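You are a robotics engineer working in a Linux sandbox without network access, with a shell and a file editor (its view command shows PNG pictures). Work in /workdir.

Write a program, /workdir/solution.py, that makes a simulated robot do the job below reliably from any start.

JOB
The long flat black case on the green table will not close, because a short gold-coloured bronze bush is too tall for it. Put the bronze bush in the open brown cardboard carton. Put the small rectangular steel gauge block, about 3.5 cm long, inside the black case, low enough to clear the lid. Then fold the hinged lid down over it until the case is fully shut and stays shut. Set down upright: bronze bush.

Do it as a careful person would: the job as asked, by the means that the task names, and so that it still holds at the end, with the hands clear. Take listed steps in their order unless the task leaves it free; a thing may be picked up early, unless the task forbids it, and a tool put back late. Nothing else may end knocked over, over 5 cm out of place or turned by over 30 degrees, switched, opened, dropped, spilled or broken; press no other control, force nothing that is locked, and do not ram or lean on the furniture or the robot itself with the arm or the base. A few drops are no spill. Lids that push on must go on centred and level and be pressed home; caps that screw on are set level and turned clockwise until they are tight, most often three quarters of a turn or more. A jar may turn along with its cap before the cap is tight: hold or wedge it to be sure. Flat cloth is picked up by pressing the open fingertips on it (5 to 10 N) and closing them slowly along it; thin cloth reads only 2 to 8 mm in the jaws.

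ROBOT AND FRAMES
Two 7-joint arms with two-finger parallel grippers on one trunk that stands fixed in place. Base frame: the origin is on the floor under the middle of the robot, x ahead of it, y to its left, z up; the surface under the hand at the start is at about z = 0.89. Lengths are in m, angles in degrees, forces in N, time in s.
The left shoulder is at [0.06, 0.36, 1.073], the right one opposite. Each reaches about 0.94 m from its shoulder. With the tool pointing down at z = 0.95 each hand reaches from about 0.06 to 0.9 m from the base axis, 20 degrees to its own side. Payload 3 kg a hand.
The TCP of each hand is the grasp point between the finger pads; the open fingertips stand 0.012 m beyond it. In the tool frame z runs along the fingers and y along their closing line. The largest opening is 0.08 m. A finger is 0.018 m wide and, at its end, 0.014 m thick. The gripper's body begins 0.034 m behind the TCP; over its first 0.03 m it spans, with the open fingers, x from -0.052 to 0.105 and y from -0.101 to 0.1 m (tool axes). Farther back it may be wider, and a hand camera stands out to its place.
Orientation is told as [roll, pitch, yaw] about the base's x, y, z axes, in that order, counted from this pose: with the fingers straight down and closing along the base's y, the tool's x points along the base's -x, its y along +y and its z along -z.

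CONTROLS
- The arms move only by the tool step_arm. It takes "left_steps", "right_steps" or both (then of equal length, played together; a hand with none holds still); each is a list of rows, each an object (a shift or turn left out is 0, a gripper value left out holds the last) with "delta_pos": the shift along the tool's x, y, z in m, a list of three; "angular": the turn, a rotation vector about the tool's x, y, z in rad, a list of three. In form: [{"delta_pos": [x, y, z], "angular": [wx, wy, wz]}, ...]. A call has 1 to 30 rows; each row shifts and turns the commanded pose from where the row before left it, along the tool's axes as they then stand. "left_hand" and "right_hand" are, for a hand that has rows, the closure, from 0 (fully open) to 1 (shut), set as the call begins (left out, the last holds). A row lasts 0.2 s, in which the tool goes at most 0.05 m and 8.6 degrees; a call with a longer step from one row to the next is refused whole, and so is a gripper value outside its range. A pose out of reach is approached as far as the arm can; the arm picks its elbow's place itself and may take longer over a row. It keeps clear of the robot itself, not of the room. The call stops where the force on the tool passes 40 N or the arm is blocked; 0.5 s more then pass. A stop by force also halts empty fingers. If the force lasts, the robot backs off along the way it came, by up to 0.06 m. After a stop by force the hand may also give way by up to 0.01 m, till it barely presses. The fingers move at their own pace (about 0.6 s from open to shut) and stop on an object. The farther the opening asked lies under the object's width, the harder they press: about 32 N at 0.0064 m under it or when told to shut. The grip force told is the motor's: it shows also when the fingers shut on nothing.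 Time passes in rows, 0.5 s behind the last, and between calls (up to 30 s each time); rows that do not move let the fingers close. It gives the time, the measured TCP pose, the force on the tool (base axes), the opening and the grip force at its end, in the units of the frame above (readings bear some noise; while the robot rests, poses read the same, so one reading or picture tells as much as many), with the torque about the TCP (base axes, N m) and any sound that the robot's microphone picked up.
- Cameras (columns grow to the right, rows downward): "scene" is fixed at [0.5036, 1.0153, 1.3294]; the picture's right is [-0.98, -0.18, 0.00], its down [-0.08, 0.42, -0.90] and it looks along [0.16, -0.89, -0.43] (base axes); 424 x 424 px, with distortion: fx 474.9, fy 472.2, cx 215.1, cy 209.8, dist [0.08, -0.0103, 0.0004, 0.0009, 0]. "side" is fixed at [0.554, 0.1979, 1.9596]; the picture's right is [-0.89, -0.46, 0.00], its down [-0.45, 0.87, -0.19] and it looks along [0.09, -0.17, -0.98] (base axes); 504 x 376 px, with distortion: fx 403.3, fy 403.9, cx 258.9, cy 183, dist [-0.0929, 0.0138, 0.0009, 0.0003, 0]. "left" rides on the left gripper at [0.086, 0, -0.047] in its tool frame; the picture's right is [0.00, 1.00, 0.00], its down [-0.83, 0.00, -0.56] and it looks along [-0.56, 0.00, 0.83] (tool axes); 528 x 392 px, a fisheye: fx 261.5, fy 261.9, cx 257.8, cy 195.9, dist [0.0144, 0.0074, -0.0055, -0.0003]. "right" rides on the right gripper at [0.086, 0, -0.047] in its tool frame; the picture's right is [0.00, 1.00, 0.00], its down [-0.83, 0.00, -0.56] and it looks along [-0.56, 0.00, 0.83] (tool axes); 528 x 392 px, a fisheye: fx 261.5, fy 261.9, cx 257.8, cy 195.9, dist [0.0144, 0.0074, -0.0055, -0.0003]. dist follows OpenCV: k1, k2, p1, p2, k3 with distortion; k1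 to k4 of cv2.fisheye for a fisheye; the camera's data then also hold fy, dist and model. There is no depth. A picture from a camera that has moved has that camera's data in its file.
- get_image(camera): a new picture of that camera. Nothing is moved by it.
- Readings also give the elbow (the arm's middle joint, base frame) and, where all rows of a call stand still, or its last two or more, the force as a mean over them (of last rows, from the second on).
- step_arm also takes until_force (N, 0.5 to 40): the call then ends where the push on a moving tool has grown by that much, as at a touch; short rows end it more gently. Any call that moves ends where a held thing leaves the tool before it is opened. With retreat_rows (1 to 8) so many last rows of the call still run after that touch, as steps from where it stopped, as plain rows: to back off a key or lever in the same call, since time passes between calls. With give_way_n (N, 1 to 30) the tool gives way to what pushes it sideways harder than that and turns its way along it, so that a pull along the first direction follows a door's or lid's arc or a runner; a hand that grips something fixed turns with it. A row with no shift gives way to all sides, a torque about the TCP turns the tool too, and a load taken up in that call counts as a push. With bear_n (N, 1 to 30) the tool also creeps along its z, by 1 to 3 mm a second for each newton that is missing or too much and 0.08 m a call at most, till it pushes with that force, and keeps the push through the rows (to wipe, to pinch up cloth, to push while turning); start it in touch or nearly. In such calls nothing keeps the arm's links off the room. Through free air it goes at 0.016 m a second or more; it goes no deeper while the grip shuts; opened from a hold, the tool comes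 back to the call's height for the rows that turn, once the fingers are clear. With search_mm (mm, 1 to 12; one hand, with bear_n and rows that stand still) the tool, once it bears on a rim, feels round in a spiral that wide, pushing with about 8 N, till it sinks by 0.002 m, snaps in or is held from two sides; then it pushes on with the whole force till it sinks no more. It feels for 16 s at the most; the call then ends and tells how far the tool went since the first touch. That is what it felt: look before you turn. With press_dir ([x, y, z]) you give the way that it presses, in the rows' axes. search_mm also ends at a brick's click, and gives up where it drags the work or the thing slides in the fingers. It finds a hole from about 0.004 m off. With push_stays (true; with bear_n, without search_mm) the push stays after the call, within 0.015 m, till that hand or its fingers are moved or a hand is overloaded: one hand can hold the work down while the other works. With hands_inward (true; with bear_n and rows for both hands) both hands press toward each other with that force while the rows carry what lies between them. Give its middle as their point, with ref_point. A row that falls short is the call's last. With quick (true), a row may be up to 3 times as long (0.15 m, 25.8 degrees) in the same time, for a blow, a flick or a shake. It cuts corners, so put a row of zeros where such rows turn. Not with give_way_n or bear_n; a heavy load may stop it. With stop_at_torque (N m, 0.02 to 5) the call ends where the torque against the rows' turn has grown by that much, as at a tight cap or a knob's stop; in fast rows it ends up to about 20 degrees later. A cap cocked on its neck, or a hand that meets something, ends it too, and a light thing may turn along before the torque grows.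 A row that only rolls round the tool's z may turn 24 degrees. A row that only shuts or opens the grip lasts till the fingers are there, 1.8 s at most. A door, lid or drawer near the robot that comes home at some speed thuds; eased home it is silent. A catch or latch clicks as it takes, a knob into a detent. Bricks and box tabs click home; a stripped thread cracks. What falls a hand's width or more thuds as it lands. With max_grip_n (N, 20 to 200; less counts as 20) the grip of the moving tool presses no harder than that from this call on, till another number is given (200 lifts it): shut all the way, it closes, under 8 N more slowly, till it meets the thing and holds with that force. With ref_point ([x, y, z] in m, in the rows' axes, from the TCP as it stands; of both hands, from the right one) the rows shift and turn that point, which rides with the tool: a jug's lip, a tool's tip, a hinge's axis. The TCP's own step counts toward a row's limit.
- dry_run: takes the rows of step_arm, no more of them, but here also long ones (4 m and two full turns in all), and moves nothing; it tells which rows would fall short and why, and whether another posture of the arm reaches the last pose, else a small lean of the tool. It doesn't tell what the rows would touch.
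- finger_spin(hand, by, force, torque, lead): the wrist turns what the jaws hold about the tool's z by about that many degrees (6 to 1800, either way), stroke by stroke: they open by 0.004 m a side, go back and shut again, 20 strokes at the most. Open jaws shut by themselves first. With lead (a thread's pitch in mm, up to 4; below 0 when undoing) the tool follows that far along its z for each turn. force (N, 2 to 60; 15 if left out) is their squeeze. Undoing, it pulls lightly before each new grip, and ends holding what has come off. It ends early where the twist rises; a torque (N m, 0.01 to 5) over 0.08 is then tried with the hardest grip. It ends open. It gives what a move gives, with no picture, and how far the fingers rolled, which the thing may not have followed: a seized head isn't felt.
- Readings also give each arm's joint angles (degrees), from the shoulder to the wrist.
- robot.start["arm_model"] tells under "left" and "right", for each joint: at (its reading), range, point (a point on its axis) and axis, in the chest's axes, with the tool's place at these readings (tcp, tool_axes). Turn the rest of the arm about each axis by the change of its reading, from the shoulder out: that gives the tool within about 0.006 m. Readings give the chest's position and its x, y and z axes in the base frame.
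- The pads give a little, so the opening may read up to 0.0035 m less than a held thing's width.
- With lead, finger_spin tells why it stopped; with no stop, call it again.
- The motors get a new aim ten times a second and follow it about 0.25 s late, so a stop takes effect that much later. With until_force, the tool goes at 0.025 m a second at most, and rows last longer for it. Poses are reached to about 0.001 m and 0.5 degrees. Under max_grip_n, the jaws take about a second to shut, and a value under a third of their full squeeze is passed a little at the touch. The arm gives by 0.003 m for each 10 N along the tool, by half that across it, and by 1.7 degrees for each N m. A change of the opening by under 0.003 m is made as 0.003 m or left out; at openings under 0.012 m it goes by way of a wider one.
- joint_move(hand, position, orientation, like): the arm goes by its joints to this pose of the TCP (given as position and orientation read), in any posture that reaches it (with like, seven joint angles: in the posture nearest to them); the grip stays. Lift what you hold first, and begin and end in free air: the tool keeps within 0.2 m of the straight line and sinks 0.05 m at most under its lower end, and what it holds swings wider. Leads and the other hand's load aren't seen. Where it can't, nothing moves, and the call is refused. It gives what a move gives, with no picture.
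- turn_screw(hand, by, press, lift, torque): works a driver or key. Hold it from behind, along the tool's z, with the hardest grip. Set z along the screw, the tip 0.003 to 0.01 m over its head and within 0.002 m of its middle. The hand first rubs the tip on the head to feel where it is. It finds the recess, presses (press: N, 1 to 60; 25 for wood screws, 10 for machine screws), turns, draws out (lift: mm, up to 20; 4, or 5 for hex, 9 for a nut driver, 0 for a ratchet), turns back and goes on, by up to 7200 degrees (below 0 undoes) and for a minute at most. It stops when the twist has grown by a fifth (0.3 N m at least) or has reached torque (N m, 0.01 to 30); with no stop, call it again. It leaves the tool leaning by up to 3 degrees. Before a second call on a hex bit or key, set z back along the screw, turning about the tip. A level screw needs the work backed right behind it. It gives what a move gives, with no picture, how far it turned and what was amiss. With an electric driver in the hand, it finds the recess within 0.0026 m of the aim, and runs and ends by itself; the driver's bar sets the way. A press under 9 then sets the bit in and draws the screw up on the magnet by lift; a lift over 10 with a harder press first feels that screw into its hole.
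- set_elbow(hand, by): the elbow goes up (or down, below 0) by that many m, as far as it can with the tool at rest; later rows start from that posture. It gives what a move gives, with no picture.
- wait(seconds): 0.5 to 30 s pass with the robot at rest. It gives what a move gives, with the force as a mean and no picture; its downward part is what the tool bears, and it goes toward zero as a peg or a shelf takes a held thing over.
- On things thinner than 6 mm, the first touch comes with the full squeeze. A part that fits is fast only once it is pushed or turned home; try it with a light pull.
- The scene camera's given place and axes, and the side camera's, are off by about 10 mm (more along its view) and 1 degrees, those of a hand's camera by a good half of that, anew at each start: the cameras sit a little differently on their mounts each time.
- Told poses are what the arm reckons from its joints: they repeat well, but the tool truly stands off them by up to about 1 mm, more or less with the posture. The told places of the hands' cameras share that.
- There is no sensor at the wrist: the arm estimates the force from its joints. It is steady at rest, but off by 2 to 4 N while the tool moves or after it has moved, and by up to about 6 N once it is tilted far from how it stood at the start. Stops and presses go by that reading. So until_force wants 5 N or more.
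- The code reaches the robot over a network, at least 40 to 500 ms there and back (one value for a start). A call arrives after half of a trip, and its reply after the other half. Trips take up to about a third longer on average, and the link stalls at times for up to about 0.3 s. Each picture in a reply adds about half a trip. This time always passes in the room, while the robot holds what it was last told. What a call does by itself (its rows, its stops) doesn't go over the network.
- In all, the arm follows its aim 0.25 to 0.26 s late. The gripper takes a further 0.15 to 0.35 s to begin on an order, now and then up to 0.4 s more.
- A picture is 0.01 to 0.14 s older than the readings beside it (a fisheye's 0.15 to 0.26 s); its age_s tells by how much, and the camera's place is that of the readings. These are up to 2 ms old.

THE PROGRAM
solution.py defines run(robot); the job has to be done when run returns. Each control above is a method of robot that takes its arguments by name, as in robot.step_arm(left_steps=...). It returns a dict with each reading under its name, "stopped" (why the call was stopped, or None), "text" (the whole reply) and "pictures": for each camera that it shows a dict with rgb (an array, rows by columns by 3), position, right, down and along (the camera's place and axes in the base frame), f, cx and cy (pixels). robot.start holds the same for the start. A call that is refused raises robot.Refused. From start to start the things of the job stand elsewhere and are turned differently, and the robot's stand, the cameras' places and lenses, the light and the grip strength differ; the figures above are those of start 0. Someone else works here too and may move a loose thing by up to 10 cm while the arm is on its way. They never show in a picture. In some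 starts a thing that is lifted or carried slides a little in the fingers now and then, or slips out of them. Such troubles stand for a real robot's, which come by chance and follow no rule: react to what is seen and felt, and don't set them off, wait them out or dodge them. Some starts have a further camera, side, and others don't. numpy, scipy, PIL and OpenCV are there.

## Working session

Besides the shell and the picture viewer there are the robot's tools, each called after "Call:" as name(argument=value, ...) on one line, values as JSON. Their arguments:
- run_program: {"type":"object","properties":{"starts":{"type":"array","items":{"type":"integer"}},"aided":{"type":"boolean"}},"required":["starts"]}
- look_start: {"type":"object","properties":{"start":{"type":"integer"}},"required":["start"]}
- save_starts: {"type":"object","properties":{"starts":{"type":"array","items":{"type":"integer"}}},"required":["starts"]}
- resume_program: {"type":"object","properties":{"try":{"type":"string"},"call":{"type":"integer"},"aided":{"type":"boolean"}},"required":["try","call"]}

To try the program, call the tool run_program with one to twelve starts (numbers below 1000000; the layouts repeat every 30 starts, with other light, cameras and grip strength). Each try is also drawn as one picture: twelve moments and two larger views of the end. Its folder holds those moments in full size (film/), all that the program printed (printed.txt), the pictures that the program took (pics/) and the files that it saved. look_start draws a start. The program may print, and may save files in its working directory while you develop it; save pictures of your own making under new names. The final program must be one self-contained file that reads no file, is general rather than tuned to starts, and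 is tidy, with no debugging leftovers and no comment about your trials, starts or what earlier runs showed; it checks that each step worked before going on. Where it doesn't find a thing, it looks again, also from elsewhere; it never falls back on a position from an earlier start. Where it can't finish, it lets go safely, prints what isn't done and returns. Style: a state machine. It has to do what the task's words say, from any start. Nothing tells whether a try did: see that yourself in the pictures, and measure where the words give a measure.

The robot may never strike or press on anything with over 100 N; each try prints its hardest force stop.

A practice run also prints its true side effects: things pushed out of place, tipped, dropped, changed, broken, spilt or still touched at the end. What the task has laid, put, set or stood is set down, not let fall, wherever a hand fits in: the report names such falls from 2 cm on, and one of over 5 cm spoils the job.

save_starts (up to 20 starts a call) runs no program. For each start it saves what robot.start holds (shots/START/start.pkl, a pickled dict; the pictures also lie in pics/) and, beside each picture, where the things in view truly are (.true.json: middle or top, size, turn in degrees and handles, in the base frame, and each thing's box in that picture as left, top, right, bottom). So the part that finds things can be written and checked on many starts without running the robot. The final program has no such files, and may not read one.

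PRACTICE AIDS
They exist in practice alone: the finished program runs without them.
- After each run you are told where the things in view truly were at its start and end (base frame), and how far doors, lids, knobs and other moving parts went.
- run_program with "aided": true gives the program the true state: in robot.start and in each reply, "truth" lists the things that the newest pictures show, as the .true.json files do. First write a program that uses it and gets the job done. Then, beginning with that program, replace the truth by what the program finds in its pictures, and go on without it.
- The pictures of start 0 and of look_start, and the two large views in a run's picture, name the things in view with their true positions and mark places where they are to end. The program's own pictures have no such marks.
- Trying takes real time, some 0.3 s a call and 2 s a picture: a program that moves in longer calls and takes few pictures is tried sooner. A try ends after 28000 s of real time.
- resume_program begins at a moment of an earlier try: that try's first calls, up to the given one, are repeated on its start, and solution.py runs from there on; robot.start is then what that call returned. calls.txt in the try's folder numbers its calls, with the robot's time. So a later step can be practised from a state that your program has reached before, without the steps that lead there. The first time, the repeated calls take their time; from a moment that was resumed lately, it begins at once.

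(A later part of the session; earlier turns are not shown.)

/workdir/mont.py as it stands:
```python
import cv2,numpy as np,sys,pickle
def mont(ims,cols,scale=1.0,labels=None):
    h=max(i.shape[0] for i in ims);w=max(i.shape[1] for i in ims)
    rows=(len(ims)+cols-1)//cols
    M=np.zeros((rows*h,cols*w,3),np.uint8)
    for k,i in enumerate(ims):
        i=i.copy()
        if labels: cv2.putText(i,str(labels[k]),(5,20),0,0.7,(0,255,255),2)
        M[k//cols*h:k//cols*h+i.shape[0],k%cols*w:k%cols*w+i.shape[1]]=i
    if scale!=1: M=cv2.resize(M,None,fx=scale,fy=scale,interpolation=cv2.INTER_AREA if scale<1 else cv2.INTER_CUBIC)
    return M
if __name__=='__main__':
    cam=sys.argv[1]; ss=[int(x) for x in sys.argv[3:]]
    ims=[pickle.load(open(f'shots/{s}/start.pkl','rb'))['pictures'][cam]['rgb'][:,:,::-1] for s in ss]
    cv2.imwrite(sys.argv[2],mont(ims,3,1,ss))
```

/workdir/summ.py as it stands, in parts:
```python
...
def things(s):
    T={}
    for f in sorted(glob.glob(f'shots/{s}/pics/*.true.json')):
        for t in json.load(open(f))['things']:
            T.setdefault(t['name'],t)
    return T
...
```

```bash
cd /workdir && cat src/p5_arm.py src/p6_plan.py
```

```text
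# ---------------------------------------------------------------- the arms

class Setback(Exception):
    """Something did not go as planned; the job backs off, looks again and tries anew."""


def balls(low, high, radius):
    """Balls that fill a box, as rows of x, y, z and radius."""
    spans = [np.linspace(a + radius, b - radius, 1 + int(np.ceil(((b - a) / radius - 2.01) / 1.5)))
             for a, b in zip(low, high)]
    return np.array([(*centre, radius) for centre in itertools.product(*spans)])


# The hand in its tool frame: one shut finger, and the body with the camera and the flange.
FINGER = np.vstack([balls((-0.009, 0, -0.012), (0.009, 0.014, 0.012), 0.005),
                    balls((-0.011, 0, -0.038), (0.011, 0.028, -0.012), 0.008)])
BODY = np.vstack([balls((-0.021, -0.102, -0.058), (0.021, 0.102, -0.034), 0.012),
                  balls((-0.032, -0.102, -0.15), (0.032, 0.102, -0.05), 0.032),
                  balls((-0.054, -0.017, -0.084), (-0.03, 0.017, -0.041), 0.012),
                  balls((0.073, -0.016, -0.084), (0.112, 0.016, -0.043), 0.011),
                  balls((0.02, -0.015, -0.11), (0.09, 0.015, -0.08), 0.015),
                  balls((-0.046, -0.046, -0.3), (0.046, 0.046, -0.12), 0.046)])
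WRIST_RADIUS = 0.055


def stacked(poses):
    return np.array([pose.p for pose in poses]), np.array([pose.axes for pose in poses])


def shortfall(value, least, ample):
    """A cost: 0 for an ample value, 1 for the least that will do, and infinite below that."""
    return np.where(value < least, np.inf, ramp(value, ample, least) ** 2)


class Arm:
    def __init__(self, robot, side):
        self.robot, self.side = robot, side
        self.sign = 1 if side == "left" else -1
        self.shoulder = SHOULDERS[side]
        self.camera = Camera()
        self.load = None        # the corners of the held part, in the tool frame
        self.heard = ""
        self.read(robot.start)
        self.outward = azimuth(self.pose.p - self.shoulder)

    # What the arm can reach

    def wrist(self, p, z):
        """The wrist's middle, and the direction in which it stands off the tool's axis."""
        on_axis = p - WRIST_BACK * z
        inward = self.shoulder - on_axis
        inward = unit(inward - np.sum(inward * z, axis=-1, keepdims=True) * z)
        return on_axis + WRIST_OFFSET * inward, inward

    def spare_reach(self, p, axes):
        return ARM_LENGTH - np.linalg.norm(self.wrist(p, axes[..., 2])[0] - self.shoulder, axis=-1)

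    def twist(self, p, axes):
        """About the angle of the last joint."""
        inward = np.einsum("...i,...ij", self.wrist(p, axes[..., 2])[1], axes)
        angle = self.sign * np.degrees(np.arctan2(inward[..., 1], inward[..., 0]))
        middle = np.mean(TWIST_RANGE)
        return middle + wrap(angle - middle)

    def twisted(self, p, z, twist):
        """The pose with this place, direction of the fingers and twist."""
        x = Rotation.from_rotvec(-self.sign * np.radians(twist) * z).apply(self.wrist(p, z)[1])
        return Pose(p, np.column_stack([x, np.cross(z, x), z]))

    def clearance(self, scene, p, axes, opening, load=None):
        """For each pose, the least gap between the things and the hand, its load or the forearm."""
        load = np.zeros((0, 3)) if load is None else load
        working = np.vstack([FINGER, FINGER * (1, -1, 1, 1), np.column_stack([load, np.zeros(len(load))])])
        local = np.vstack([working, BODY])
        travel = np.zeros(len(local))
        travel[:2 * len(FINGER)] = np.repeat((0.5, -0.5), len(FINGER))
        spread = np.multiply.outer(np.broadcast_to(opening, len(p)), travel)
        hand = p[:, None] + local[:, :3] @ axes.swapaxes(1, 2) + spread[..., None] * axes[:, None, :, 1]
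        wrist, inward = self.wrist(p, axes[..., 2])
        across, forearm = np.cross(inward, axes[..., 2]), unit(self.shoulder - wrist)
        links = [wrist + 0.07 * step * across for step in (-1, 0, 1)] + [wrist + 0.08 * step * forearm for step in (1, 2, 3)]
        points = np.concatenate([hand, np.stack(links, axis=1)], axis=1)
        radii = np.concatenate([local[:, 3], np.full(len(links), WRIST_RADIUS)])
        return np.min(scene.gaps(points, np.arange(len(radii)) < len(working)) - radii, axis=1)

    def strain(self, scene, poses, opening, load=None, stages=((0.0, 0.0),), gap=(0.003, 0.016)):
        """The cost of each pose for being tight or at the arm's limits; infinite where it won't do.

        Each is also tried at the `stages`: so much higher and so much farther back.
        """
        p, axes = stacked(poses)
        opening = np.broadcast_to(opening, len(p))
        twist = self.twist(p, axes)
        cost = (shortfall(np.minimum(twist - TWIST_RANGE[0], TWIST_RANGE[1] - twist), 0, 30)
                + 2 * shortfall(self.spare_reach(p, axes), 0.002, 0.03))
        tightness = np.where(np.isfinite(cost), 0.0, np.inf)
        for up, back in stages:
            left = np.flatnonzero(np.isfinite(tightness))
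            if len(left):
                staged = p[left] + up * UP - back * axes[left, :, 2]
                gaps = self.clearance(scene, staged, axes[left], opening[left], load)
                tightness[left] = np.maximum(tightness[left], shortfall(gaps, *gap))
        return cost + 3 * tightness

    # Ways through free air

    def raised(self, pose, height):
        """A pose lifted to a height, and drawn toward the shoulder as far as the reach asks."""
        if height <= pose.p[2]:
            return pose
        pose = pose.shifted((height - pose.p[2]) * UP)
        lack = 0.01 - self.spare_reach(pose.p, pose.axes)
        return pose.shifted(1.1 * max(lack, 0) * heading(azimuth(self.shoulder - pose.p)))

    def between(self, first, second):
        """The poses on a straight way that keeps the last joint within its range."""
        twists = [self.twist(pose.p, pose.axes) for pose in (first, second)]
        z0, z1 = first.axes[:, 2], second.axes[:, 2]
        turn = np.hypot(twists[1] - twists[0], np.degrees(np.arccos(min(z0 @ z1, 1.0))))
        count = 1 + int(max(np.linalg.norm(second.p - first.p) / 0.024, turn / 7))
        return [self.twisted(first.p + share * (second.p - first.p), unit(z0 + share * (z1 - z0)),
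                             twists[0] + share * (twists[1] - twists[0])) for share in np.linspace(0, 1, count + 1)]

    def route(self, scene, goal, opening):
        """The lowest way to a goal, up, across and down, that keeps well clear of the things."""
        def gaps(leg):
            return self.clearance(scene, *stacked(leg), opening, self.load)

        best, widest = None, -np.inf
        for height in np.arange(TABLE_Z + 0.07, TABLE_Z + 0.4, 0.02):
            stops = [self.pose, self.raised(self.pose, height), self.raised(goal, height), goal]
            up, across, down = (self.between(*pair) for pair in zip(stops, stops[1:]))
            if scene is None:
                return up + across + down
            rising, sinking = gaps(up), gaps(down)
            margin = min(gaps(across).min() - 0.025, rising.min() - 0.6 * min(rising[0], 0.025),
                         sinking.min() - 0.6 * min(sinking[-1], 0.025), self.spare_reach(*stacked(across)).min())
            if margin > widest:
                best, widest = up + up[-1:] + across + down[:1] + down, margin
            if margin >= 0:
                break
        if widest < -0.015:
            raise Setback("there is no clear way for the hand")
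        return best

    # Moving and looking

    def read(self, reply):
        turn = Rotation.from_euler("xyz", reply[f"{self.side}_orientation"], degrees=True).as_matrix()
        self.pose = Pose(np.array(reply[f"{self.side}_position"]), turn @ tool_axes(90))
        self.opening = reply[f"{self.side}_gripper_width"]
        self.force = np.array(reply[f"{self.side}_ft_force"])
        self.heard += str(reply.get("heard") or "")
        if self.load is not None and self.opening < EMPTY_JAWS:
            self.load = None
            raise Setback("the part has slipped out of the fingers")

    def rows(self, path, pace):
        """Rows for step_arm from the present pose along a path; a repeated pose makes a pause."""
        poses = [self.pose]
        for target in path:
            last = poses[-1]
            turn = np.degrees(np.linalg.norm(last.turn_to(target)))
            count = 1 + int(max(np.linalg.norm(target.p - last.p) / pace, turn / 8.4))
            poses += [last.toward(target, (index + 1) / count) for index in range(count)]
        return [dict(delta_pos=first.to_local(second.p).tolist(), angular=first.turn_to(second).tolist())
                for first, second in zip(poses, poses[1:])]

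    def follow(self, path, pace, opening=None, **options):
        """Follows a path at `pace` m a row. Returns whether it got through without a stop."""
        if opening is not None:
            options[f"{self.side}_hand"] = float(np.clip(1 - opening / FULL_OPENING, 0, 1))
        rows = self.rows(path, pace)
        for index in range(0, len(rows), 30):
            reply = self.robot.step_arm(**{f"{self.side}_steps": rows[index:index + 30]}, **options)
            self.read(reply)
            if reply["stopped"]:
                return False
        return True

    def move(self, path, pace, opening=None, **options):
        """Follows a path, and makes sure that the hand has arrived."""
        if not self.follow(path + path[-1:], pace, opening, **options):
            raise Setback("the hand was stopped on its way")
        if np.linalg.norm(self.pose.p - path[-1].p) > 0.005 or np.linalg.norm(self.pose.turn_to(path[-1])) > 0.07:
            raise Setback("the hand fell short")

    def travel(self, scene, goal, opening=None):
        """Goes to a goal through free air; empty fingers are set to `opening` on the way."""
        opening = None if self.load is not None else opening
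        self.move(self.route(scene, goal, max(opening or 0, self.opening)), 0.03, opening)

    def set_jaws(self, opening):
        self.follow([self.pose] * 2, 1.0, opening)

    def view(self, picture):
        return View(self.camera, picture, self.pose, self.opening, self.load)

    def look(self):
        return self.view(self.robot.get_image(camera=self.side)["pictures"][self.side])


# ---------------------------------------------------------------- planning

# The way in to a grasp or a resting place, from its end outward: how much higher and farther back.
WAY_IN = ((0.0, 0.0), (0.015, 0.0), (0.015, 0.027), (0.015, 0.055))


def way_in(pose):
    """The poses that lead to a grasp or a resting place, the outermost first."""
    return [pose.shifted(up * UP).backed(back) for up, back in WAY_IN[::-1]]


def tip_drop(lean):
    """How far the fingers' lowest corner is under the TCP."""
    return TIP_LENGTH * np.cos(np.radians(lean)) + TIP_HALF_WIDTH * abs(np.sin(np.radians(lean)))


@dataclass(frozen=True, eq=False)
class Grasp:
    held: Thing             # the part as it lies once the jaws are shut
    pose: Pose
    opening: float
    widths: tuple           # between which the shut jaws must read
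    lean: float             # of the hand when it sets the part down
    cost: float
    stands_up: bool = False

    def load(self):
        return self.pose.to_local(self.held.solids()[0])

    def resting_pose(self, spot, closing):
        """The hand's pose when the part rests on a spot."""
        axes = tool_axes(closing, self.lean)
        corners = self.corners @ axes.T
        return Pose(spot - (*corners[:, :2].mean(axis=0), corners[:, 2].min()), axes)

    corners = cached_property(load)


def block_grasps(block):
    """Across the block's width or its length; jaws that are askew turn it as they shut."""
    sideways = [(90, skew, shift, block.width, BLOCK_LENGTH) for skew in range(-48, 49, 8) for shift in (0, -0.008, 0.008)]
    endways = [(0, skew, 0, BLOCK_LENGTH, block.width) for skew in (-7, 0, 7)]
    for (turn, skew, shift, width, length), flip, lean, play in itertools.product(
            sideways + endways, (0, 180), (25, 18, 9, 0, -10, -20, -28, -35, -41, -46, -50), (0.011, 0.006)):
        sine, cosine = abs(np.sin(np.radians(skew))), np.cos(np.radians(skew))
        span = width * cosine + (length + 2 * abs(shift)) * sine
        middle = block.frame.to_base((shift, 0, block.floor - TABLE_Z + TIP_GAP + tip_drop(lean)))
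        cost = ((skew / 24) ** 2 + (lean / 45) ** 2 + 25 * abs(shift) + (0.011 - play) * 100 + 0.5 * (turn == 0))
        yield Grasp(replace(block, yaw=block.yaw + skew), Pose(middle, tool_axes(block.yaw + turn + flip + skew, lean)),
                    span + 2 * play, (width - 0.004, span + 0.004), lean, cost)


def bush_grasps(bush):
    """Across the bush. One that lies is stood up by leaning the hand the other way."""
    widths, lowest = (BUSH_DIAMETER - 0.004, BUSH_HEIGHT + 0.003), bush.floor + TIP_GAP
    if bush.upright:
        for closing, lean, depth, play in itertools.product(
                range(0, 360, 10), (22, 14, 7, 0, -10, -22, -35), (0.019, 0.015, 0.011), (0.012, 0.006)):
            middle = np.array([bush.x, bush.y, bush.floor + BUSH_HEIGHT - depth + tip_drop(lean)])
            cost = (lean / 30) ** 2 + (0.019 - depth) * 70 + (0.012 - play) * 100
            yield Grasp(bush, Pose(middle, tool_axes(closing, lean)), BUSH_DIAMETER + 2 * play, widths, lean, cost)
        return
    for flip, skew, play in itertools.product((90, 270), (-12, 0, 12), (0.012, 0.006)):
        closing, held = bush.yaw + flip + skew, replace(bush, yaw=bush.yaw + skew)
        for lean, later in ((-50, 25), (-45, 25), (-50, 18), (25, -50), (18, -50), (0, 0), (-20, -20), (15, 15)):
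            stands_up = lean != later
            toward_top = 0.004 * np.sign(lean - later) * heading(closing + 90)
            middle = np.array([bush.x, bush.y, lowest + tip_drop(lean)]) + toward_top
            cost = (skew / 15) ** 2 + (0.012 - play) * 100 + ((75 - abs(lean - later)) / 12 if stands_up else 4)
            yield Grasp(held, Pose(middle, tool_axes(closing, lean)), BUSH_DIAMETER + 2 * play, widths, later, cost,
                        stands_up)


def case_spots(case):
    """Pairs of a resting place and its cost."""
    return [(case.frame.to_base((along, across, CASE_FLOOR)), 3 * abs(along) + 20 * abs(across))
            for along in (0, -0.04, 0.04, -0.08, 0.08) for across in (0, 0.01, 0.02, -0.01)]


def carton_spots(scene):
    spots = scene.carton.frame.to_base(list(itertools.product(
        np.arange(-0.125, 0.13, 0.025), (-0.035, -0.018, 0, 0.018, 0.035), [CARTON_FLOOR])))
    costs = 4 * shortfall(scene.floor.grid.read(scene.floor.room, spots), 0.03, 0.07)
    return [(spots[index], costs[index]) for index in np.argsort(costs)[:30] if np.isfinite(costs[index])]


def table_spots(scene, part):
    """Bare places on which a part can be put down for a better grasp."""
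    spots = scene.table.grid.points()[::10, ::10].reshape(-1, 3)
    spots = spots[scene.table.grid.read(scene.table.room, spots) > 0.04]
    way = np.linalg.norm(spots - part.frame.p, axis=-1)
    costs = (shortfall(np.min([box.distance(spots) for box in scene.boxes], axis=0), 0.045, 0.13) + way
             + shortfall(REACH - nearest_shoulder(spots), 0.12, 0.25))
    return [(spots[index], costs[index]) for index in np.argsort(costs)[:30] if np.isfinite(costs[index])]


class Planner:
    """Chooses poses for the arms, and keeps away from those that have failed."""

    def __init__(self, arms):
        self.arms = arms
        self.failed = []

    def costs(self, arm, scene, poses, opening, load=None, **limits):
        costs = arm.strain(scene, poses, opening, load, **limits)
        p, axes = stacked(poses)
        for pose in (pose for side, pose in self.failed if side == arm.side):
            alike = np.sum(axes * pose.axes, axis=(1, 2)) > 1 + 2 * np.cos(np.radians(12))
            costs += 4 * (alike & (np.linalg.norm(p - pose.p, axis=-1) < 0.03))
        return costs

    def placings(self, scene, arm, grasp, spots):
        """Pairs of a cost and a pose in which a grasped part rests on one of the spots, the best first."""
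        options = [(cost, grasp.resting_pose(spot, closing))
                   for spot, cost in spots for closing in scene.case.yaw + np.arange(0, 360, 12)]
        if not options:
            return []
        costs, poses = zip(*options)
        costs = costs + self.costs(arm, scene, poses, grasp.opening, grasp.corners, stages=WAY_IN)
        return [(costs[index], poses[index]) for index in np.argsort(costs) if np.isfinite(costs[index])]

    def transfer(self, scene, part, spots, finished):
        """The cost, arm and grasp of the best way to bring a part to one of the spots.

        With `finished`, it has to come to rest there the right way up.
        """
        grasps = list(block_grasps(part) if isinstance(part, Block) else bush_grasps(part))
        grasps = [grasp for grasp in grasps if part.upright or grasp.stands_up or not finished]
        poses, openings = [grasp.pose for grasp in grasps], np.array([grasp.opening for grasp in grasps])
        options = [(grasp.cost + cost, arm, grasp) for arm in self.arms
                   for grasp, cost in zip(grasps, self.costs(arm, scene, poses, openings, stages=WAY_IN))]
        best, placing_costs = (np.inf, None, None), {}
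        floor = min((cost for _, cost in spots), default=np.inf)
        for cost, arm, grasp in sorted(options, key=lambda option: option[0]):
            if cost + floor + 0.1 >= best[0]:
                break
            alike = (arm.side, grasp.lean, round(grasp.pose.p[2], 3))
            if alike not in placing_costs:
                placing_costs[alike] = next(iter(self.placings(scene, arm, grasp, spots)), (np.inf,))[0]
            if cost + placing_costs[alike] < best[0]:
                best = (cost + placing_costs[alike], arm, grasp)
        return best

    def lookout(self, scene, arms, point, distances, eyes_before):
        """The arm and pose for a good picture of a point, from another side than the earlier ones."""
        poses, eyes, costs = [], [], []
        for closing, lean, slant, distance in itertools.product(
                range(0, 360, 20), (0, -15, -30, 15, 30), (5, 20, 35), distances):
            axes = tool_axes(closing, lean)
            sight = axes @ (-np.sin(np.radians(slant)), 0, np.cos(np.radians(slant)))
            eyes.append(point - distance * sight)
            poses.append(Pose(eyes[-1] - axes @ CAMERA_PLACE, axes))
            costs.append(4 * (1 + sight[2]) + 6 * distance + (lean / 60) ** 2 + (slant < 10) * 0.2)
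        eyes = np.array(eyes)
        costs = np.where(scene.in_sight(eyes, point), costs, np.inf)
        for eye in eyes_before:
            costs += 2 * ramp(np.linalg.norm(unit(eyes - point) - unit(eye - point), axis=-1), 0.5, 0.1)
        options = []
        for rank, arm in enumerate(arms):
            turn = np.abs(arm.twist(*stacked(poses)) - arm.twist(arm.pose.p, arm.pose.axes))
            total = costs + self.costs(arm, scene, poses, FULL_OPENING, gap=(0.03, 0.05)) + turn / 250 + 0.7 * rank
            options.append((total.min(), arm, poses[np.argmin(total)]))
        cost, arm, pose = min(options, key=lambda option: option[0])
        return (arm, pose) if np.isfinite(cost) else (None, None)

    def lid_stroke(self, scene, goal):
        """The arm and path with which shut fingertips swing the lid to an angle; it begins above the lid."""
        case = scene.case
        behind = 1 if goal < case.lid else -1
        start = case.lid + 20 * behind
        angles = np.linspace(start, goal, 2 + int(abs(goal - start) / 7))
        options = []
        for arm, along, turn in itertools.product(self.arms, (0, -0.05, 0.05, -0.1, 0.1), (0, 180)):
            contact = (along, LID_CONTACT, LID_THICKNESS * (behind > 0))
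            offset = TIP_LENGTH * UP - behind * TIP_HALF_WIDTH * case.frame.axes[:, 1]
            path = [Pose(replace(case, lid=angle).lid_frame.to_base(contact) + offset, tool_axes(case.yaw + turn))
                    for angle in angles]
            path.insert(0, arm.raised(path[0], TABLE_Z + 0.16))
            costs = self.costs(arm, scene.with_lid(0), path, 0.0)
            options.append((costs.max() + 8 * abs(along), arm, path))
        cost, arm, path = min(options, key=lambda option: option[0])
        if not np.isfinite(cost):
            raise Setback("no hand can reach the lid")
        return arm, path
```

```bash
cd /workdir && cat src/p7_job.py devlog.py ed.py
```

```text
# ---------------------------------------------------------------- the job

class State(Enum):
    """Each state is run by the method of Job that its value names."""
    SURVEY = "survey"
    SEARCH = "search"
    INSPECT = "inspect"
    PLAN = "plan"
    SWING_LID = "swing_lid"
    GRASP = "grasp"
    CARRY = "carry"
    SET_DOWN = "set_down"
    SHUT_LID = "shut_lid"
    CHECK_LID = "check_lid"
    RECOVER = "recover"
    END = "end"


MOST_VISITS = {State.SURVEY: 7, State.INSPECT: 45, State.SWING_LID: 5, State.GRASP: 16, State.SHUT_LID: 5}
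STEPS = ("the bronze bush is not standing in the carton", "the gauge block is not in the case", "the case is not shut")


class Job:
    def __init__(self, robot):
        self.robot = robot
        self.arms = [Arm(robot, side) for side in ("right", "left")]
        self.planner = Planner(self.arms)
        self.arm = self.arms[0]     # the arm at work
        self.step = 0               # the index of the first of STEPS that is still to do
        self.scene = None
        self.views = []             # the pictures of the last survey
        self.surveys = 0
        self.leads = []             # places at which to look for the part
        self.part = None
        self.grip = None
        self.direct = True          # whether the part goes straight to its container, or by way of the table
        self.was_set_down = False
        self.target = None          # the pose that the hand is working toward
        self.lid_goal = None

    def run(self):
        state, visits = State.SURVEY, Counter()
        while state is not State.END:
            visits[state] += 1
            if visits[state] > MOST_VISITS.get(state, 25):
                break
            try:
                state = getattr(self, state.value)()
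            except (Setback, self.robot.Refused) as trouble:
                print(f"{state.value}: {trouble}")
                state = State.RECOVER
        self.end()

    # Helpers

    @property
    def kind(self):
        return (Bush, Block)[self.step]

    @property
    def container(self):
        return (self.scene.carton, self.scene.case)[self.step]

    def go_on(self):
        """The state in which the job goes on after a survey, a setback or a finished step."""
        if self.scene is None:
            return State.SURVEY
        if self.arm.load is not None:
            return State.CARRY
        if self.step < 2:
            return State.INSPECT if self.leads else State.SEARCH
        return State.SHUT_LID if self.step == 2 else State.END

    def park(self, arm):
        place = (arm.shoulder + 0.36 * heading(25 * arm.sign)) * (1, 1, 0) + (TABLE_Z + 0.36) * UP
        if arm.load is None and np.linalg.norm(arm.pose.p - place) > 0.02:
            arm.travel(self.scene, Pose(place, tool_axes(90)), FULL_OPENING)

    def use(self, arm):
        """Gives an arm the table: the other one goes out of its way."""
        self.arm = self.arms[1 - self.arms.index(arm)]
        self.park(self.arm)
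        self.arm = arm

    def look(self):
        """A picture from where the hand stands; the case and the carton must still be in their places."""
        view = self.arm.look()
        if self.scene.contradicted_by(view):
            self.views = []
            raise Setback("the case or the carton is not as it was")
        return view

    def look_at(self, point, count, distances=(0.17, 0.2, 0.24)):
        views = []
        arms = sorted(self.arms, key=lambda arm: np.linalg.norm(point - arm.shoulder) - 0.12 * (arm is self.arm))
        for _ in range(count):
            arm, pose = self.planner.lookout(self.scene, arms, point, distances, [view.pose().p for view in views])
            if arm is not None:
                self.use(arm)
                self.target = pose
                arm.travel(self.scene, pose, FULL_OPENING)
                views.append(self.look())
        self.target = None
        return views

    def spots(self, scene, direct):
        if not direct:
            return table_spots(scene, self.part)
        return carton_spots(scene) if self.kind is Bush else case_spots(scene.case)

    def is_home(self, part):
        return self.container.holds(part) and part.upright

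    def finish_step(self):
        self.step += 1
        self.leads, self.was_set_down = [], False
        return self.go_on()

    # The states

    def survey(self):
        """Sweeps both cameras over the table and finds the case, the carton and the clutter."""
        earlier, holder = self.scene, self.arm if self.arm.load is not None else None
        views = [] if self.surveys else [arm.view(self.robot.start["pictures"][arm.side]) for arm in self.arms]
        self.surveys += 1
        for swing in (0, 22, -22):
            for arm in sorted(self.arms, key=lambda arm: arm is holder):
                self.use(arm)
                for twist, radius, height in ((70, 0.6, 0.26), (0, 0.66, 0.24), (-70, 0.62, 0.26)):
                    place = arm.shoulder + radius * heading(arm.outward + swing * arm.sign)
                    arm.travel(self.scene, arm.twisted(place * (1, 1, 0) + (TABLE_Z + height) * UP, -UP, twist), FULL_OPENING)
                    views.append(arm.look())
            if earlier is None:
                calibrate(views)
            case = find_case(views, earlier and earlier.case)
            carton = case and find_carton(views, case.solids())
            if carton:
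                self.scene = Scene(case, carton).mapped(views)
                self.views, self.leads = views, []
                return self.go_on()
        raise Setback("the case or the carton is not to be seen")

    def search(self):
        """Lists the places where the part seems to lie, and then those that were hard to see."""
        fits = self.scene.search(self.kind, self.views)
        self.leads = [part.frame.p for part, score in fits[:3] if score > 0.25] + self.scene.blind_spots(5)
        return State.INSPECT

    def inspect(self):
        """Looks closely at the next lead. This also checks a part that has been set down."""
        if not self.leads:
            return State.SURVEY
        lead = self.leads.pop(0)
        views = self.look_at(lead + 0.012 * UP, 2)
        part = best_of(self.scene.search(self.kind, views, lead), 0.4)
        if part is None:
            return State.INSPECT
        self.part, self.leads = part, []
        return self.finish_step() if self.was_set_down and self.is_home(part) else State.PLAN

    def plan(self):
        """Takes the easiest way: straight or by way of the table, with the lid as it is or swung."""
        lid = self.scene.case.lid
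        swings = [(lid, 0.0)] + [(angle, 2.5 + (LID_OPEN - angle) / 20) for angle in LID_STOPS if abs(angle - lid) > 6]
        ways = [(extra + 1.5 * (not direct), angle, direct) for angle, extra in swings for direct in (True, False)]
        least, best = np.inf, None
        for extra, angle, direct in sorted(ways):
            if extra < least:
                scene = self.scene.with_lid(angle)
                cost, arm, grasp = self.planner.transfer(scene, self.part, self.spots(scene, direct), direct)
                if cost + extra < least:
                    least, best = cost + extra, (angle, direct, arm, grasp)
        if best is None:
            print(f"No hand can take the {self.part.name}.")
            return self.finish_step() if self.is_home(self.part) else State.END
        self.lid_goal, self.direct, arm, self.grip = best
        self.leads = [self.part.frame.p]
        if self.lid_goal != lid:
            return State.SWING_LID
        self.use(arm)
        return State.GRASP

    def push_lid(self, goal):
        arm, path = self.planner.lid_stroke(self.scene, goal)
        self.use(arm)
        self.target = path[1]
        arm.travel(self.scene, path[0], 0.0)
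        self.look()
        self.views, views = [], self.views      # if the stroke fails, the lid's angle is unknown
        arm.move(path[1:], 0.012, until_force=12)
        self.scene, self.views, self.target = self.scene.with_lid(goal), views, None

    def swing_lid(self):
        """Swings the lid part of the way, to make room for the hand."""
        away = 0.008 * np.sign(self.lid_goal - self.scene.case.lid) * self.scene.case.frame.axes[:, 1]
        self.push_lid(self.lid_goal)
        clear = self.arm.pose.shifted(away)
        self.arm.move([clear, clear, self.arm.raised(clear, TABLE_Z + 0.17)], 0.012)
        self.look()
        return State.INSPECT

    def grasp(self):
        arm, grip, self.target = self.arm, self.grip, self.grip.pose
        path = way_in(grip.pose)
        arm.travel(self.scene, path[0], grip.opening)
        in_front = self.scene.in_front(self.scene.container_of(self.part))
        seen, score = fit_part(self.part, [self.look()], in_front, any_posture=False)
        if score < 0.15 or seen.gap_to(self.part) > 0.008:
            self.target = None
            raise Setback(f"the {self.part.name} is no longer where it was")
        self.was_set_down = False
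        arm.move(path[1:], 0.02, until_force=10)
        arm.set_jaws(0.0)
        if not grip.widths[0] < arm.opening < grip.widths[1]:
            arm.set_jaws(grip.opening)
            raise Setback(f"the jaws have not got the {self.part.name}")
        arm.load, self.target = grip.corners, None
        arm.move(path[-2::-1], 0.012)
        return State.CARRY

    def carry(self):
        """Brings the part over its resting place and sees that this is still there."""
        placings = self.planner.placings(self.scene, self.arm, self.grip, self.spots(self.scene, self.direct))
        if not placings and self.direct:
            self.direct = False
            return State.CARRY
        if not placings:
            return State.END
        self.target = placings[0][1]
        self.arm.travel(self.scene, way_in(self.target)[0])
        self.look()
        return State.SET_DOWN

    def set_down(self):
        arm, path = self.arm, way_in(self.target)
        arm.move(path[1:-1], 0.02, until_force=10)
        for _ in range(2):
            arm.follow([self.target.shifted(-0.006 * UP)], 0.0015, until_force=6)
            if arm.pose.p[2] < self.target.p[2] + 0.003:
                break
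        if arm.pose.p[2] > self.target.p[2] + 0.012:
            raise Setback("the part has met something above its resting place")
        self.leads = [arm.pose.to_base(arm.load.mean(axis=0)) * (1, 1, 0) + TABLE_Z * UP]
        arm.load, self.target, self.was_set_down = None, None, True
        arm.set_jaws(max(self.grip.opening, arm.opening + 0.012))
        arm.move(path[-2::-1], 0.012)
        return State.INSPECT

    def shut_lid(self):
        """Folds the lid down and presses it, a little harder each time, till its catch takes."""
        self.push_lid(12.0)
        arm, self.arm.heard = self.arm, ""
        self.scene = self.scene.with_lid(0.0)
        above, resting = arm.pose, arm.force[2]
        shut_z = TABLE_Z + CASE_SIZE[2] + LID_THICKNESS + TIP_LENGTH
        arm.follow([above.shifted((shut_z + 0.004 - above.p[2]) * UP)], 0.004)
        for _ in range(8):
            if "click" in arm.heard or arm.force[2] - resting > LID_PRESS:
                break
            arm.follow([arm.pose.shifted(-0.003 * UP)], 0.002)
        latched = "click" in arm.heard or abs(arm.pose.p[2] - shut_z) < 0.0025
        arm.follow([above, arm.raised(above, TABLE_Z + 0.12)], 0.012)
        if not latched:
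            raise Setback("the lid's catch has not taken")
        return State.CHECK_LID

    def check_lid(self):
        views = self.look_at(self.scene.case.frame.p + 0.035 * UP, 1, (0.24, 0.28))
        case = best_of([fit_container(replace(self.scene.case, lid=angle), views) for angle in (0, 40, 80)], 0.3)
        if case is None or case.lid > 12:
            self.views = []
            raise Setback("the lid has not stayed down")
        return self.finish_step()

    def recover(self):
        """Backs the hand off, notes what has failed, and finds out where to go on."""
        arm = self.arm
        if self.target is not None and self.views:
            self.planner.failed.append((arm.side, self.target))
        self.target = None
        if self.step < 2 and self.grip is not None and arm.opening < EMPTY_JAWS:
            self.leads.insert(0, arm.pose.p * (1, 1, 0) + TABLE_Z * UP)
        clear = arm.pose.backed(float(np.clip(TABLE_Z + 0.09 - arm.pose.p[2], 0, 0.06)))
        arm.follow([clear, clear], 0.012)
        return self.go_on() if self.views else State.SURVEY

    def end(self):
        """Sets down what is still held, takes the hands away and tells what is not done."""
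        for arm in self.arms:
            try:
                if arm.load is not None:
                    arm.follow([arm.pose.shifted((TABLE_Z - arm.pose.p[2]) * UP)], 0.003, until_force=6)
                    arm.load = None
                    arm.set_jaws(arm.opening + 0.015)
                    arm.follow([arm.pose.backed(0.07)], 0.012)
                self.park(arm)
            except (Setback, self.robot.Refused) as trouble:
                print(f"end: {trouble}")
        print("Not done: " + "; ".join(STEPS[self.step:]) + "." if self.step < len(STEPS) else "The job is done.")


def run(robot):
    Job(robot).run()


# ---- dev
import pickle,time
_LOG=[];_out=open('log.txt','w');_T={};_t=[0]
def _p(*a): print(*a,file=_out,flush=True)
class _R:
    def __init__(s,r): s.r=r;s.start=r.start;s.Refused=r.Refused;s.note(r.start)
    def note(s,x):
        for t in x.get('truth') or []: _T[t['name']]=t
        return x
    def get_image(s,**k): return s.note(s.r.get_image(**k))
    def step_arm(s,**k):
        x=s.r.step_arm(**k);h='left' if 'left_steps' in k else 'right';_t[0]=x['t']
        _p('      t%.1f'%x['t'],h[0],len(k[h+'_steps']),x[h+'_position'],x[h+'_orientation'],'F',x[h+'_ft_force'],'w',x[h+'_gripper_width'],'j7',x[h+'_joint angles'][6],(x['stopped'] or '')[:150],x.get('heard',''))
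        return x
_view=Arm.view
def _v(self,pic):
    _LOG.append(dict(side=self.side,pic=pic,p=self.pose.p,axes=self.pose.axes,opening=self.opening,load=self.load,truth=dict(_T),state=_S[0],step=_J[0].step if _J else 0))
    _p('    picture',len(_LOG)-1);return _view(self,pic)
Arm.view=_v;_S=['start'];_J=[]
def _d(q): return 'None' if q is None else type(q).__name__+str([round(float(v),4) for v in q.__dict__.values()])
_search=Scene.search
def _s(self,kind,views,near=None):
    f=_search(self,kind,views,near);_p('    search',[(_d(q),round(s,2)) for q,s in f[:3]]);return f
Scene.search=_s
def _wrap(name):
    f=getattr(Job,name)
    def g(self):
        _S[0]=name;_p(name.upper(),'step',self.step);t=time.process_time()
        if name=='grasp':
            G=self.grip;_p('    grip',self.arm.side,G.pose.p.round(4),'closing %.0f lean %.0f open %.3f skew %.0f cost %.2f direct %s'%(azimuth(G.pose.axes[:,1]),G.lean,G.opening,G.held.yaw-self.part.yaw,G.cost,self.direct))
        try: r=f(self)
        except Exception as e: _p('    !!',repr(e));raise
        if name=='survey': _p('   ',_d(self.scene.case),_d(self.scene.carton))
        if name in('inspect','check_lid','survey','swing_lid'): _p('    truth',[(n[-6:],t.get('now',t['centre']),t.get('yaw'),t.get('tilt')) for n,t in _T.items() if n in('bronze bush','gauge block','gauge case lid','black gauge case','open parts carton')])
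        _p('    cpu %.1f'%(time.process_time()-t));return r
    setattr(Job,name,g)
for _s_ in State: _wrap(_s_.value)
_fit=fit_part
def fit_part(g,v,i,any_posture=True):
    r=_fit(g,v,i,any_posture)
    if not any_posture: _p('    confirm',_d(r[0]),round(r[1],2))
    return r
def run(robot):
    J=Job(_R(robot));_J.append(J)
    try: J.run()
    finally:
        print('t',_t[0],'pictures',len(_LOG),'surveys',J.surveys)
        pickle.dump(dict(views=_LOG,mounts={a.side:a.camera.mount for a in J.arms},start={k:v for k,v in robot.start.items() if k!='pictures'}),open('data.pkl','wb'))
def sub(p,*pairs):
    s=open(p).read()
    for a,b in pairs:
        assert s.count(a)==1,(p,a,s.count(a))
        s=s.replace(a,b)
    open(p,'w').write(s)
```

```bash
cd /workdir && cat dev.py t_find.py t_plan.py t_tray.py lay.py; ls data runs runs/007* shots | head -80
```

```text
import glob,pickle,time,sys
exec(''.join(open(f).read() for f in sorted(glob.glob('/workdir/src/p*.py'))))
from mont import mont
SIDES=('left','right')
def load_views(f):
    D=pickle.load(open(f,'rb'))[0];cams={s:Camera() for s in SIDES};T={}
    V=[View(cams[d[0]],d[1],Pose(d[2],d[3]),0.08) for d in D]
    for d in D:
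        for t in d[4]: T[t['name']]=t
    return V,cams,T
def load_cal(f):
    import os
    V,cams,T=load_views(f);m=f.replace('/s','/m')
    if not os.path.exists(m):
        calibrate(V[:8]);pickle.dump({s:cams[s].mount for s in SIDES},open(m,'wb'))
    for s,x in pickle.load(open(m,'rb')).items(): cams[s].mount=x
    return V,cams,T
def err(th,t,off,per): return 'None' if th is None else '(%.1f %.1f %.1f)'%((th.x-t['centre'][0])*1e3,(th.y-t['centre'][1])*1e3,wrap(th.yaw-t['yaw']-off,per))
from dev import *
ims=[]
for f in (sys.argv[1:] or sorted(glob.glob('data/s*.pkl'))):
    V,cams,T=load_cal(f);t=time.time();W=V[:8]
    case=find_case(W);carton=find_carton(W,case.solids())
    S=Scene(case,carton).mapped(W);tab=S.table
    print(f,'case',err(case,T['black gauge case'],-90,360),'%.1f'%case.lid,'carton',err(carton,T['open parts carton'],0,180),'%.1fs'%(time.time()-t),'contra',[int(S.contradicted_by(v)) for v in V])
    for kind,n,off,vs,near in ((Bush,'bronze bush',0,W,None),(Block,'gauge block',90,W,None),(Block,'gauge block',90,V[8:],np.array(T['gauge block']['centre']))):
        t=time.time();out=[]
        for q,sc in S.search(kind,vs,near)[:4]:
            true=np.hypot(*(np.array(T[n]['centre'][:2])-[q.x,q.y]))<.02
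            out.append(('*%s h%.3f '%(err(q,T[n],off,180),q.height) if true else '[%.2f %.2f %s] '%(q.x,q.y,type(S.container_of(q)).__name__[:4]))+'%.2f'%sc)
        print('   ',n[-5:],', '.join(out),'%.1fs'%(time.time()-t))
    im=np.zeros(tab.grid.shape+(3,),np.uint8);im[tab.top]=(60,60,60);im[tab.room>0]=(0,120,0);im[tab.room>.04]=(0,200,0)
    for d,c in zip((tab.small_things,tab.trays,tab.bottles),((200,200,200),(0,0,255),(255,100,0))): im[d==0]=c
    g,fr=S.floor.grid,S.floor.room;im[g.read(fr,tab.grid.points())>0]=(0,120,200);im[g.read(fr,tab.grid.points())>.05]=(0,220,255)
    im[g.read(S.floor.long_things,tab.grid.points(),False)]//=2
    cv2.circle(im,tuple(tab.grid.cell(np.array(T['gauge block']['centre'])).astype(int)),3,(255,0,255),-1)
    for b in S.blind_spots(5): cv2.circle(im,tuple(tab.grid.cell(b).astype(int)),5,(255,255,255),1)
    cv2.polylines(im,[cv2.convexHull(tab.grid.cell(case.body().corners()).astype(np.int32))],True,(255,255,0))
    ims.append(im[::-1,130:].copy())
cv2.imwrite('pics/a.png',mont(ims,3 if len(ims)<=6 else 6,1.2 if len(ims)<=6 else .8))
from dev import *
class Fake:
    Refused=ValueError
    def __init__(s,st): s.start=st
def describe(g): return 'lean %.0f->%.0f closing %.0f z %.3f open %.3f cost %.2f'%(np.degrees(np.arcsin(-g.pose.axes[2,0])),g.lean,azimuth(g.pose.axes[:,1]),g.pose.p[2],g.opening,g.cost)
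if __name__=='__main__':
  for f in (sys.argv[1:] or sorted(glob.glob('data/s*.pkl'))):
    V,cams,T=load_cal(f);W=V[:8];J=Job(Fake(pickle.load(open(f,'rb'))[1]))
    case=find_case(W);J.scene=Scene(case,find_carton(W,case.solids())).mapped(W);J.use=lambda a:setattr(J,'arm',a)
    print(f)
    for J.step in (0,1):
        J.part=J.scene.search(J.kind,W)[0][0];t=time.time();st=J.plan()
        if st is State.END: continue
        S=J.scene.with_lid(J.lid_goal);c,a,g=J.planner.transfer(S,J.part,J.spots(S,J.direct),J.direct)
        pl=J.planner.placings(S,a,g,J.spots(S,J.direct))[0]
        print('  ',st.name,'direct',J.direct,'lid %.0f'%J.lid_goal,a.side,describe(g),'total %.2f'%c,'%.1fs'%(time.time()-t),'skew %.0f'%(g.held.yaw-J.part.yaw))
        for P,l in ((g.pose,None),(pl[1],g.corners)):
            p,A=stacked([P]);print('        ',P.p.round(3),'closing %.0f'%azimuth(P.axes[:,1]),'gap %.3f reach %.3f twist %.0f'%(a.clearance(S,p,A,g.opening,l)[0],a.spare_reach(p,A)[0],a.twist(p,A)[0]))
    a,path=J.planner.lid_stroke(J.scene,12);print('   lid',a.side,path[1].p.round(3),azimuth(path[1].axes[:,1]))
from dev import *
V,cams,T=load_cal('data/s12.pkl')
for n,obs in (('top',{8:(289.5,181.5),9:(277,223),10:(252,207)}),('lower',{8:(263,157),9:(276,188),10:(272,180)}),('base',{9:(283,171),10:(258,168)})):
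    r=least_squares(lambda p:np.concatenate([V[i].project(p)-np.array(o) for i,o in obs.items()]),[.95,.03,.93]);print(n,r.x.round(4),r.fun.round(1))
print(T['gauge block'])
for n,t in T.items():
    if 'tray' in n: print(t)
from summ import *
def layout(s):
    T=things(s);st=pickle.load(open(f'shots/{s}/start.pkl','rb'))
    return T,st
if __name__=='__main__':
  for s in range(30):
    T,st=layout(s)
    c=T['black gauge case'];b=T.get('gauge block');k=T.get('open parts carton');p=T.get('marker pen')
    yaw=np.radians(c['yaw']-90);u=np.array([np.cos(yaw),np.sin(yaw)]);v=np.array([-u[1],u[0]])
    o=f"{s} case {c['centre'][:2]} {round(c['yaw']-90)}"
    if b:
        d=np.array(b['centre'][:2])-c['centre'][:2]
        o+=f" blk {b['centre'][:2]} {round(b['yaw']+90)%180} uv {np.round([d@u,d@v],3)}"+' R %.3f L %.3f'%(np.hypot(b['centre'][0]-.06,b['centre'][1]+.36),np.hypot(b['centre'][0]-.06,b['centre'][1]-.36))
    if k: o+=f" carton {k['centre'][:2]} {round(k['yaw'])%180}"
    if p: o+=f" pen {p['centre'][:2]}"
    print(o)
data:
m0.pkl
m1.pkl
m11.pkl
m12.pkl
m16.pkl
m7.pkl
s0.pkl
s1.pkl
s11.pkl
s12.pkl
s16.pkl
s7.pkl

runs:
003_start0
004_start0
005_start0
005_start1
005_start11
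005_start12
005_start16
005_start7
006_start0
007_start0

runs/007_start0:
calls.txt
film
film.png
log.txt
pics
printed.txt
solution.py

shots:
0
1
10
11
12
13
14
15
16
17
18
19
2
20
21
22
23
24
25
26
27
28
29
3
4
5
6
7
8
9
```

```bash
cd /workdir && python3 lay.py; python3 t_tray.py; cat summ.py; python3 - <<'E'
from summ import *
for s in range(30):
    T=things(s)
    c=T['black gauge case']['centre']
    print(s,[(n,t['centre'],t.get('size'),t.get('yaw')) for n,t in T.items() if 'tray' in n or 'bottle' in n or 'oil' in n])
print(things(0).keys())
E
```

```text
0 case [0.659, -0.065] 3 blk [0.909, 0.204] 159 uv [0.264 0.256] R 1.019 L 0.863 carton [0.742, 0.42] 93 pen [0.751, 0.321]
1 case [0.659, -0.065] 3 blk [0.734, -0.161] 47 uv [ 0.07 -0.1 ] R 0.703 L 0.852 pen [0.73, 0.359]
2 case [0.659, -0.015] 3 blk [0.787, 0.173] 16 uv [0.138 0.181] R 0.901 L 0.751 carton [0.665, 0.399] 158 pen [0.759, 0.366]
3 case [0.659, -0.015] 3 blk [0.902, 0.113] 117 uv [0.249 0.115] R 0.966 L 0.877 carton [0.632, 0.504] 46 pen [0.697, 0.58]
4 case [0.709, -0.065] 3 blk [0.912, 0.213] 113 uv [0.217 0.267] R 1.027 L 0.865 carton [0.635, 0.324] 99 pen [0.614, 0.422]
5 case [0.659, -0.065] 3 blk [0.833, 0.116] 110 uv [0.183 0.172] R 0.908 L 0.811 carton [0.62, 0.244] 90 pen [0.614, 0.344]
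6 case [0.659, -0.015] 3 blk [0.859, 0.21] 179 uv [0.212 0.214] R 0.981 L 0.813 carton [0.551, 0.272] 85 pen [0.548, 0.172]
7 case [0.659, -0.065] 3 blk [0.784, -0.153] 98 uv [ 0.12  -0.094] R 0.753 L 0.887 carton [0.696, 0.291] 177 pen [0.796, 0.291]
8 case [0.709, -0.015] 3 blk [0.885, 0.271] 155 uv [0.191 0.276] R 1.039 L 0.830 carton [0.771, 0.482] 91
9 case [0.659, -0.065] 3 blk [0.864, 0.148] 0 uv [0.216 0.202] R 0.951 L 0.831 carton [0.635, 0.398] 19 pen [0.728, 0.435]
10 case [0.659, -0.065] 3 blk [0.835, 0.081] 172 uv [0.183 0.137] R 0.892 L 0.824 carton [0.638, 0.397] 75 pen [0.659, 0.495]
11 case [0.42, -0.513] -42 blk [0.632, -0.492] 119 uv [0.143 0.157] R 0.587 L 1.026 carton [0.745, -0.139] 1 pen [0.645, -0.146]
12 case [0.659, -0.015] 3 blk [0.924, 0.032] 110 uv [0.267 0.033] R 0.949 L 0.924 carton [0.573, 0.271] 68 pen [0.541, 0.177]
13 case [0.659, -0.065] 3 blk [0.794, 0.037] 35 uv [0.14  0.095] R 0.834 L 0.802 carton [0.658, 0.183] 179 pen [0.558, 0.179]
14 case [0.659, -0.065] 3 blk [0.714, 0.044] 141 uv [0.061 0.106] R 0.769 L 0.726 carton [0.565, 0.281] 106 pen [0.533, 0.376]
15 case [0.659, -0.065] 3 blk [0.868, 0.131] 69 uv [0.219 0.185] R 0.945 L 0.840 carton [0.652, 0.455] 138 pen [0.574, 0.518]
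16 case [0.709, -0.065] 3 blk [0.898, -0.171] 25 uv [ 0.183 -0.116] R 0.859 L 0.992 carton [0.719, 0.4] 100 pen [0.697, 0.498]
17 case [0.659, -0.065] 3 blk [0.719, 0.208] 175 uv [0.074 0.269] R 0.870 L 0.676 carton [0.646, 0.429] 107 pen [0.612, 0.523]
18 case [0.659, -0.065] 3 blk [0.899, 0.025] 130 uv [0.244 0.077] R 0.923 L 0.903 carton [0.691, 0.157] 4 pen [0.79, 0.169]
19 case [0.659, -0.015] 3 blk [0.807, 0.216] 86 uv [0.16  0.223] R 0.943 L 0.761 carton [0.6, 0.298] 77 pen [0.583, 0.199]
20 case [0.659, -0.065] 3 blk [0.822, 0.111] 129 uv [0.172 0.167] R 0.896 L 0.802 carton [0.6, 0.42] 131
21 case [0.659, -0.065] 3 blk [0.907, 0.147] 87 uv [0.259 0.199] R 0.987 L 0.873 carton [0.612, 0.34] 93 pen [0.623, 0.241]
22 case [0.659, -0.115] 3 blk [0.71, -0.018] 170 uv [0.056 0.094] R 0.734 L 0.752 carton [0.763, 0.36] 85 pen [0.759, 0.26]
23 case [0.659, -0.015] 3 blk [0.662, 0.073] 8 uv [0.008 0.088] R 0.742 L 0.667
24 case [0.709, -0.065] 3 blk [0.708, 0.027] 98 uv [0.004 0.092] R 0.755 L 0.729 carton [0.636, 0.251] 93 pen [0.647, 0.152]
25 case [0.659, -0.165] 3 blk [0.756, -0.249] 0 uv [ 0.092 -0.089] R 0.705 L 0.925 carton [0.666, 0.236] 130 pen [0.734, 0.163]
26 case [0.659, -0.115] 3 blk [0.869, 0.185] 17 uv [0.225 0.289] R 0.975 L 0.828 carton [0.68, 0.405] 122 pen [0.737, 0.323]
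27 case [0.659, -0.015] 3 blk [0.769, 0.081] 36 uv [0.115 0.09 ] R 0.835 L 0.762 carton [0.682, 0.243] 7 pen [0.584, 0.225]
28 case [0.709, -0.065] 3 blk [0.852, 0.159] 19 uv [0.155 0.216] R 0.947 L 0.817 carton [0.694, 0.466] 80 pen [0.705, 0.565]
29 case [0.659, -0.065] 3 blk [0.76, 0.067] 93 uv [0.108 0.127] R 0.820 L 0.759 carton [0.56, 0.383] 90 pen [0.565, 0.283]
top [0.9161 0.0496 0.9746] [ 0.   0.2  0.6  0.4  0.2 -0.7]
lower [0.9169 0.0489 0.9355] [ 1.3  0.5 -0.2 -0.5  1.  -0.2]
base [0.9761 0.0437 0.8894] [ 1.   1.2  0.6 -1.4]
{'name': 'gauge block', 'centre': [0.924, 0.032, 0.897], 'size': [0.009, 0.035, 0.014], 'yaw': -160.0, 'tilt': 0, 'foot_top_z': [0.89, 0.904]}
{'name': 'foam tray insert', 'centre': [1.17, 0.158, 0.965], 'size': [0.19, 0.464, 0.019], 'yaw': 89.0, 'tilt': 0, 'foot_top_z': [0.956, 0.975]}
import json,glob,pickle,sys
import numpy as np
def things(s):
    T={}
    for f in sorted(glob.glob(f'shots/{s}/pics/*.true.json')):
        for t in json.load(open(f))['things']:
            T.setdefault(t['name'],t)
    return T
if __name__=='__main__':
  for s in range(30):
    try: st=pickle.load(open(f'shots/{s}/start.pkl','rb'))
    except Exception: continue
    T=things(s)
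    print('==',s,list(st['pictures']),st['left_position'],st['right_position'],st['chest position'])
    for n,t in T.items():
        if n in('bronze bush','gauge block','black gauge case','open parts carton','marker pen'):
            print('   ',n,t['centre'],t['size'],t['yaw'],t['tilt'],t['foot_top_z'])
        elif n=='gauge case lid':
            print('   ',n,t['centre'],t['handles'],t['axis'],t['pivot'],t['now'],t['shut_open'])
    print('    others:',[(n,t.get('centre')) for n,t in T.items() if n not in('bronze bush','gauge block','black gauge case','open parts carton','marker pen','gauge case lid','parts carton','gauge case')])
0 []
1 []
2 []
3 []
4 []
5 []
6 []
7 []
8 []
9 []
10 []
11 []
12 []
13 []
14 []
15 [('water bottle', [1.051, -0.12, 0.991], [0.064, 0.064, 0.203], 90.0)]
16 []
17 []
18 []
19 []
20 []
21 []
22 []
23 []
24 []
25 []
26 []
27 []
28 []
29 []
dict_keys(['bronze bush', 'parts carton', 'gauge block', 'gauge case', 'gauge case lid', 'red clipboard clip', 'red clipboard', 'job list sheet', 'black gauge case', 'marker pen', 'open parts carton', 'packing list sheet'])
```

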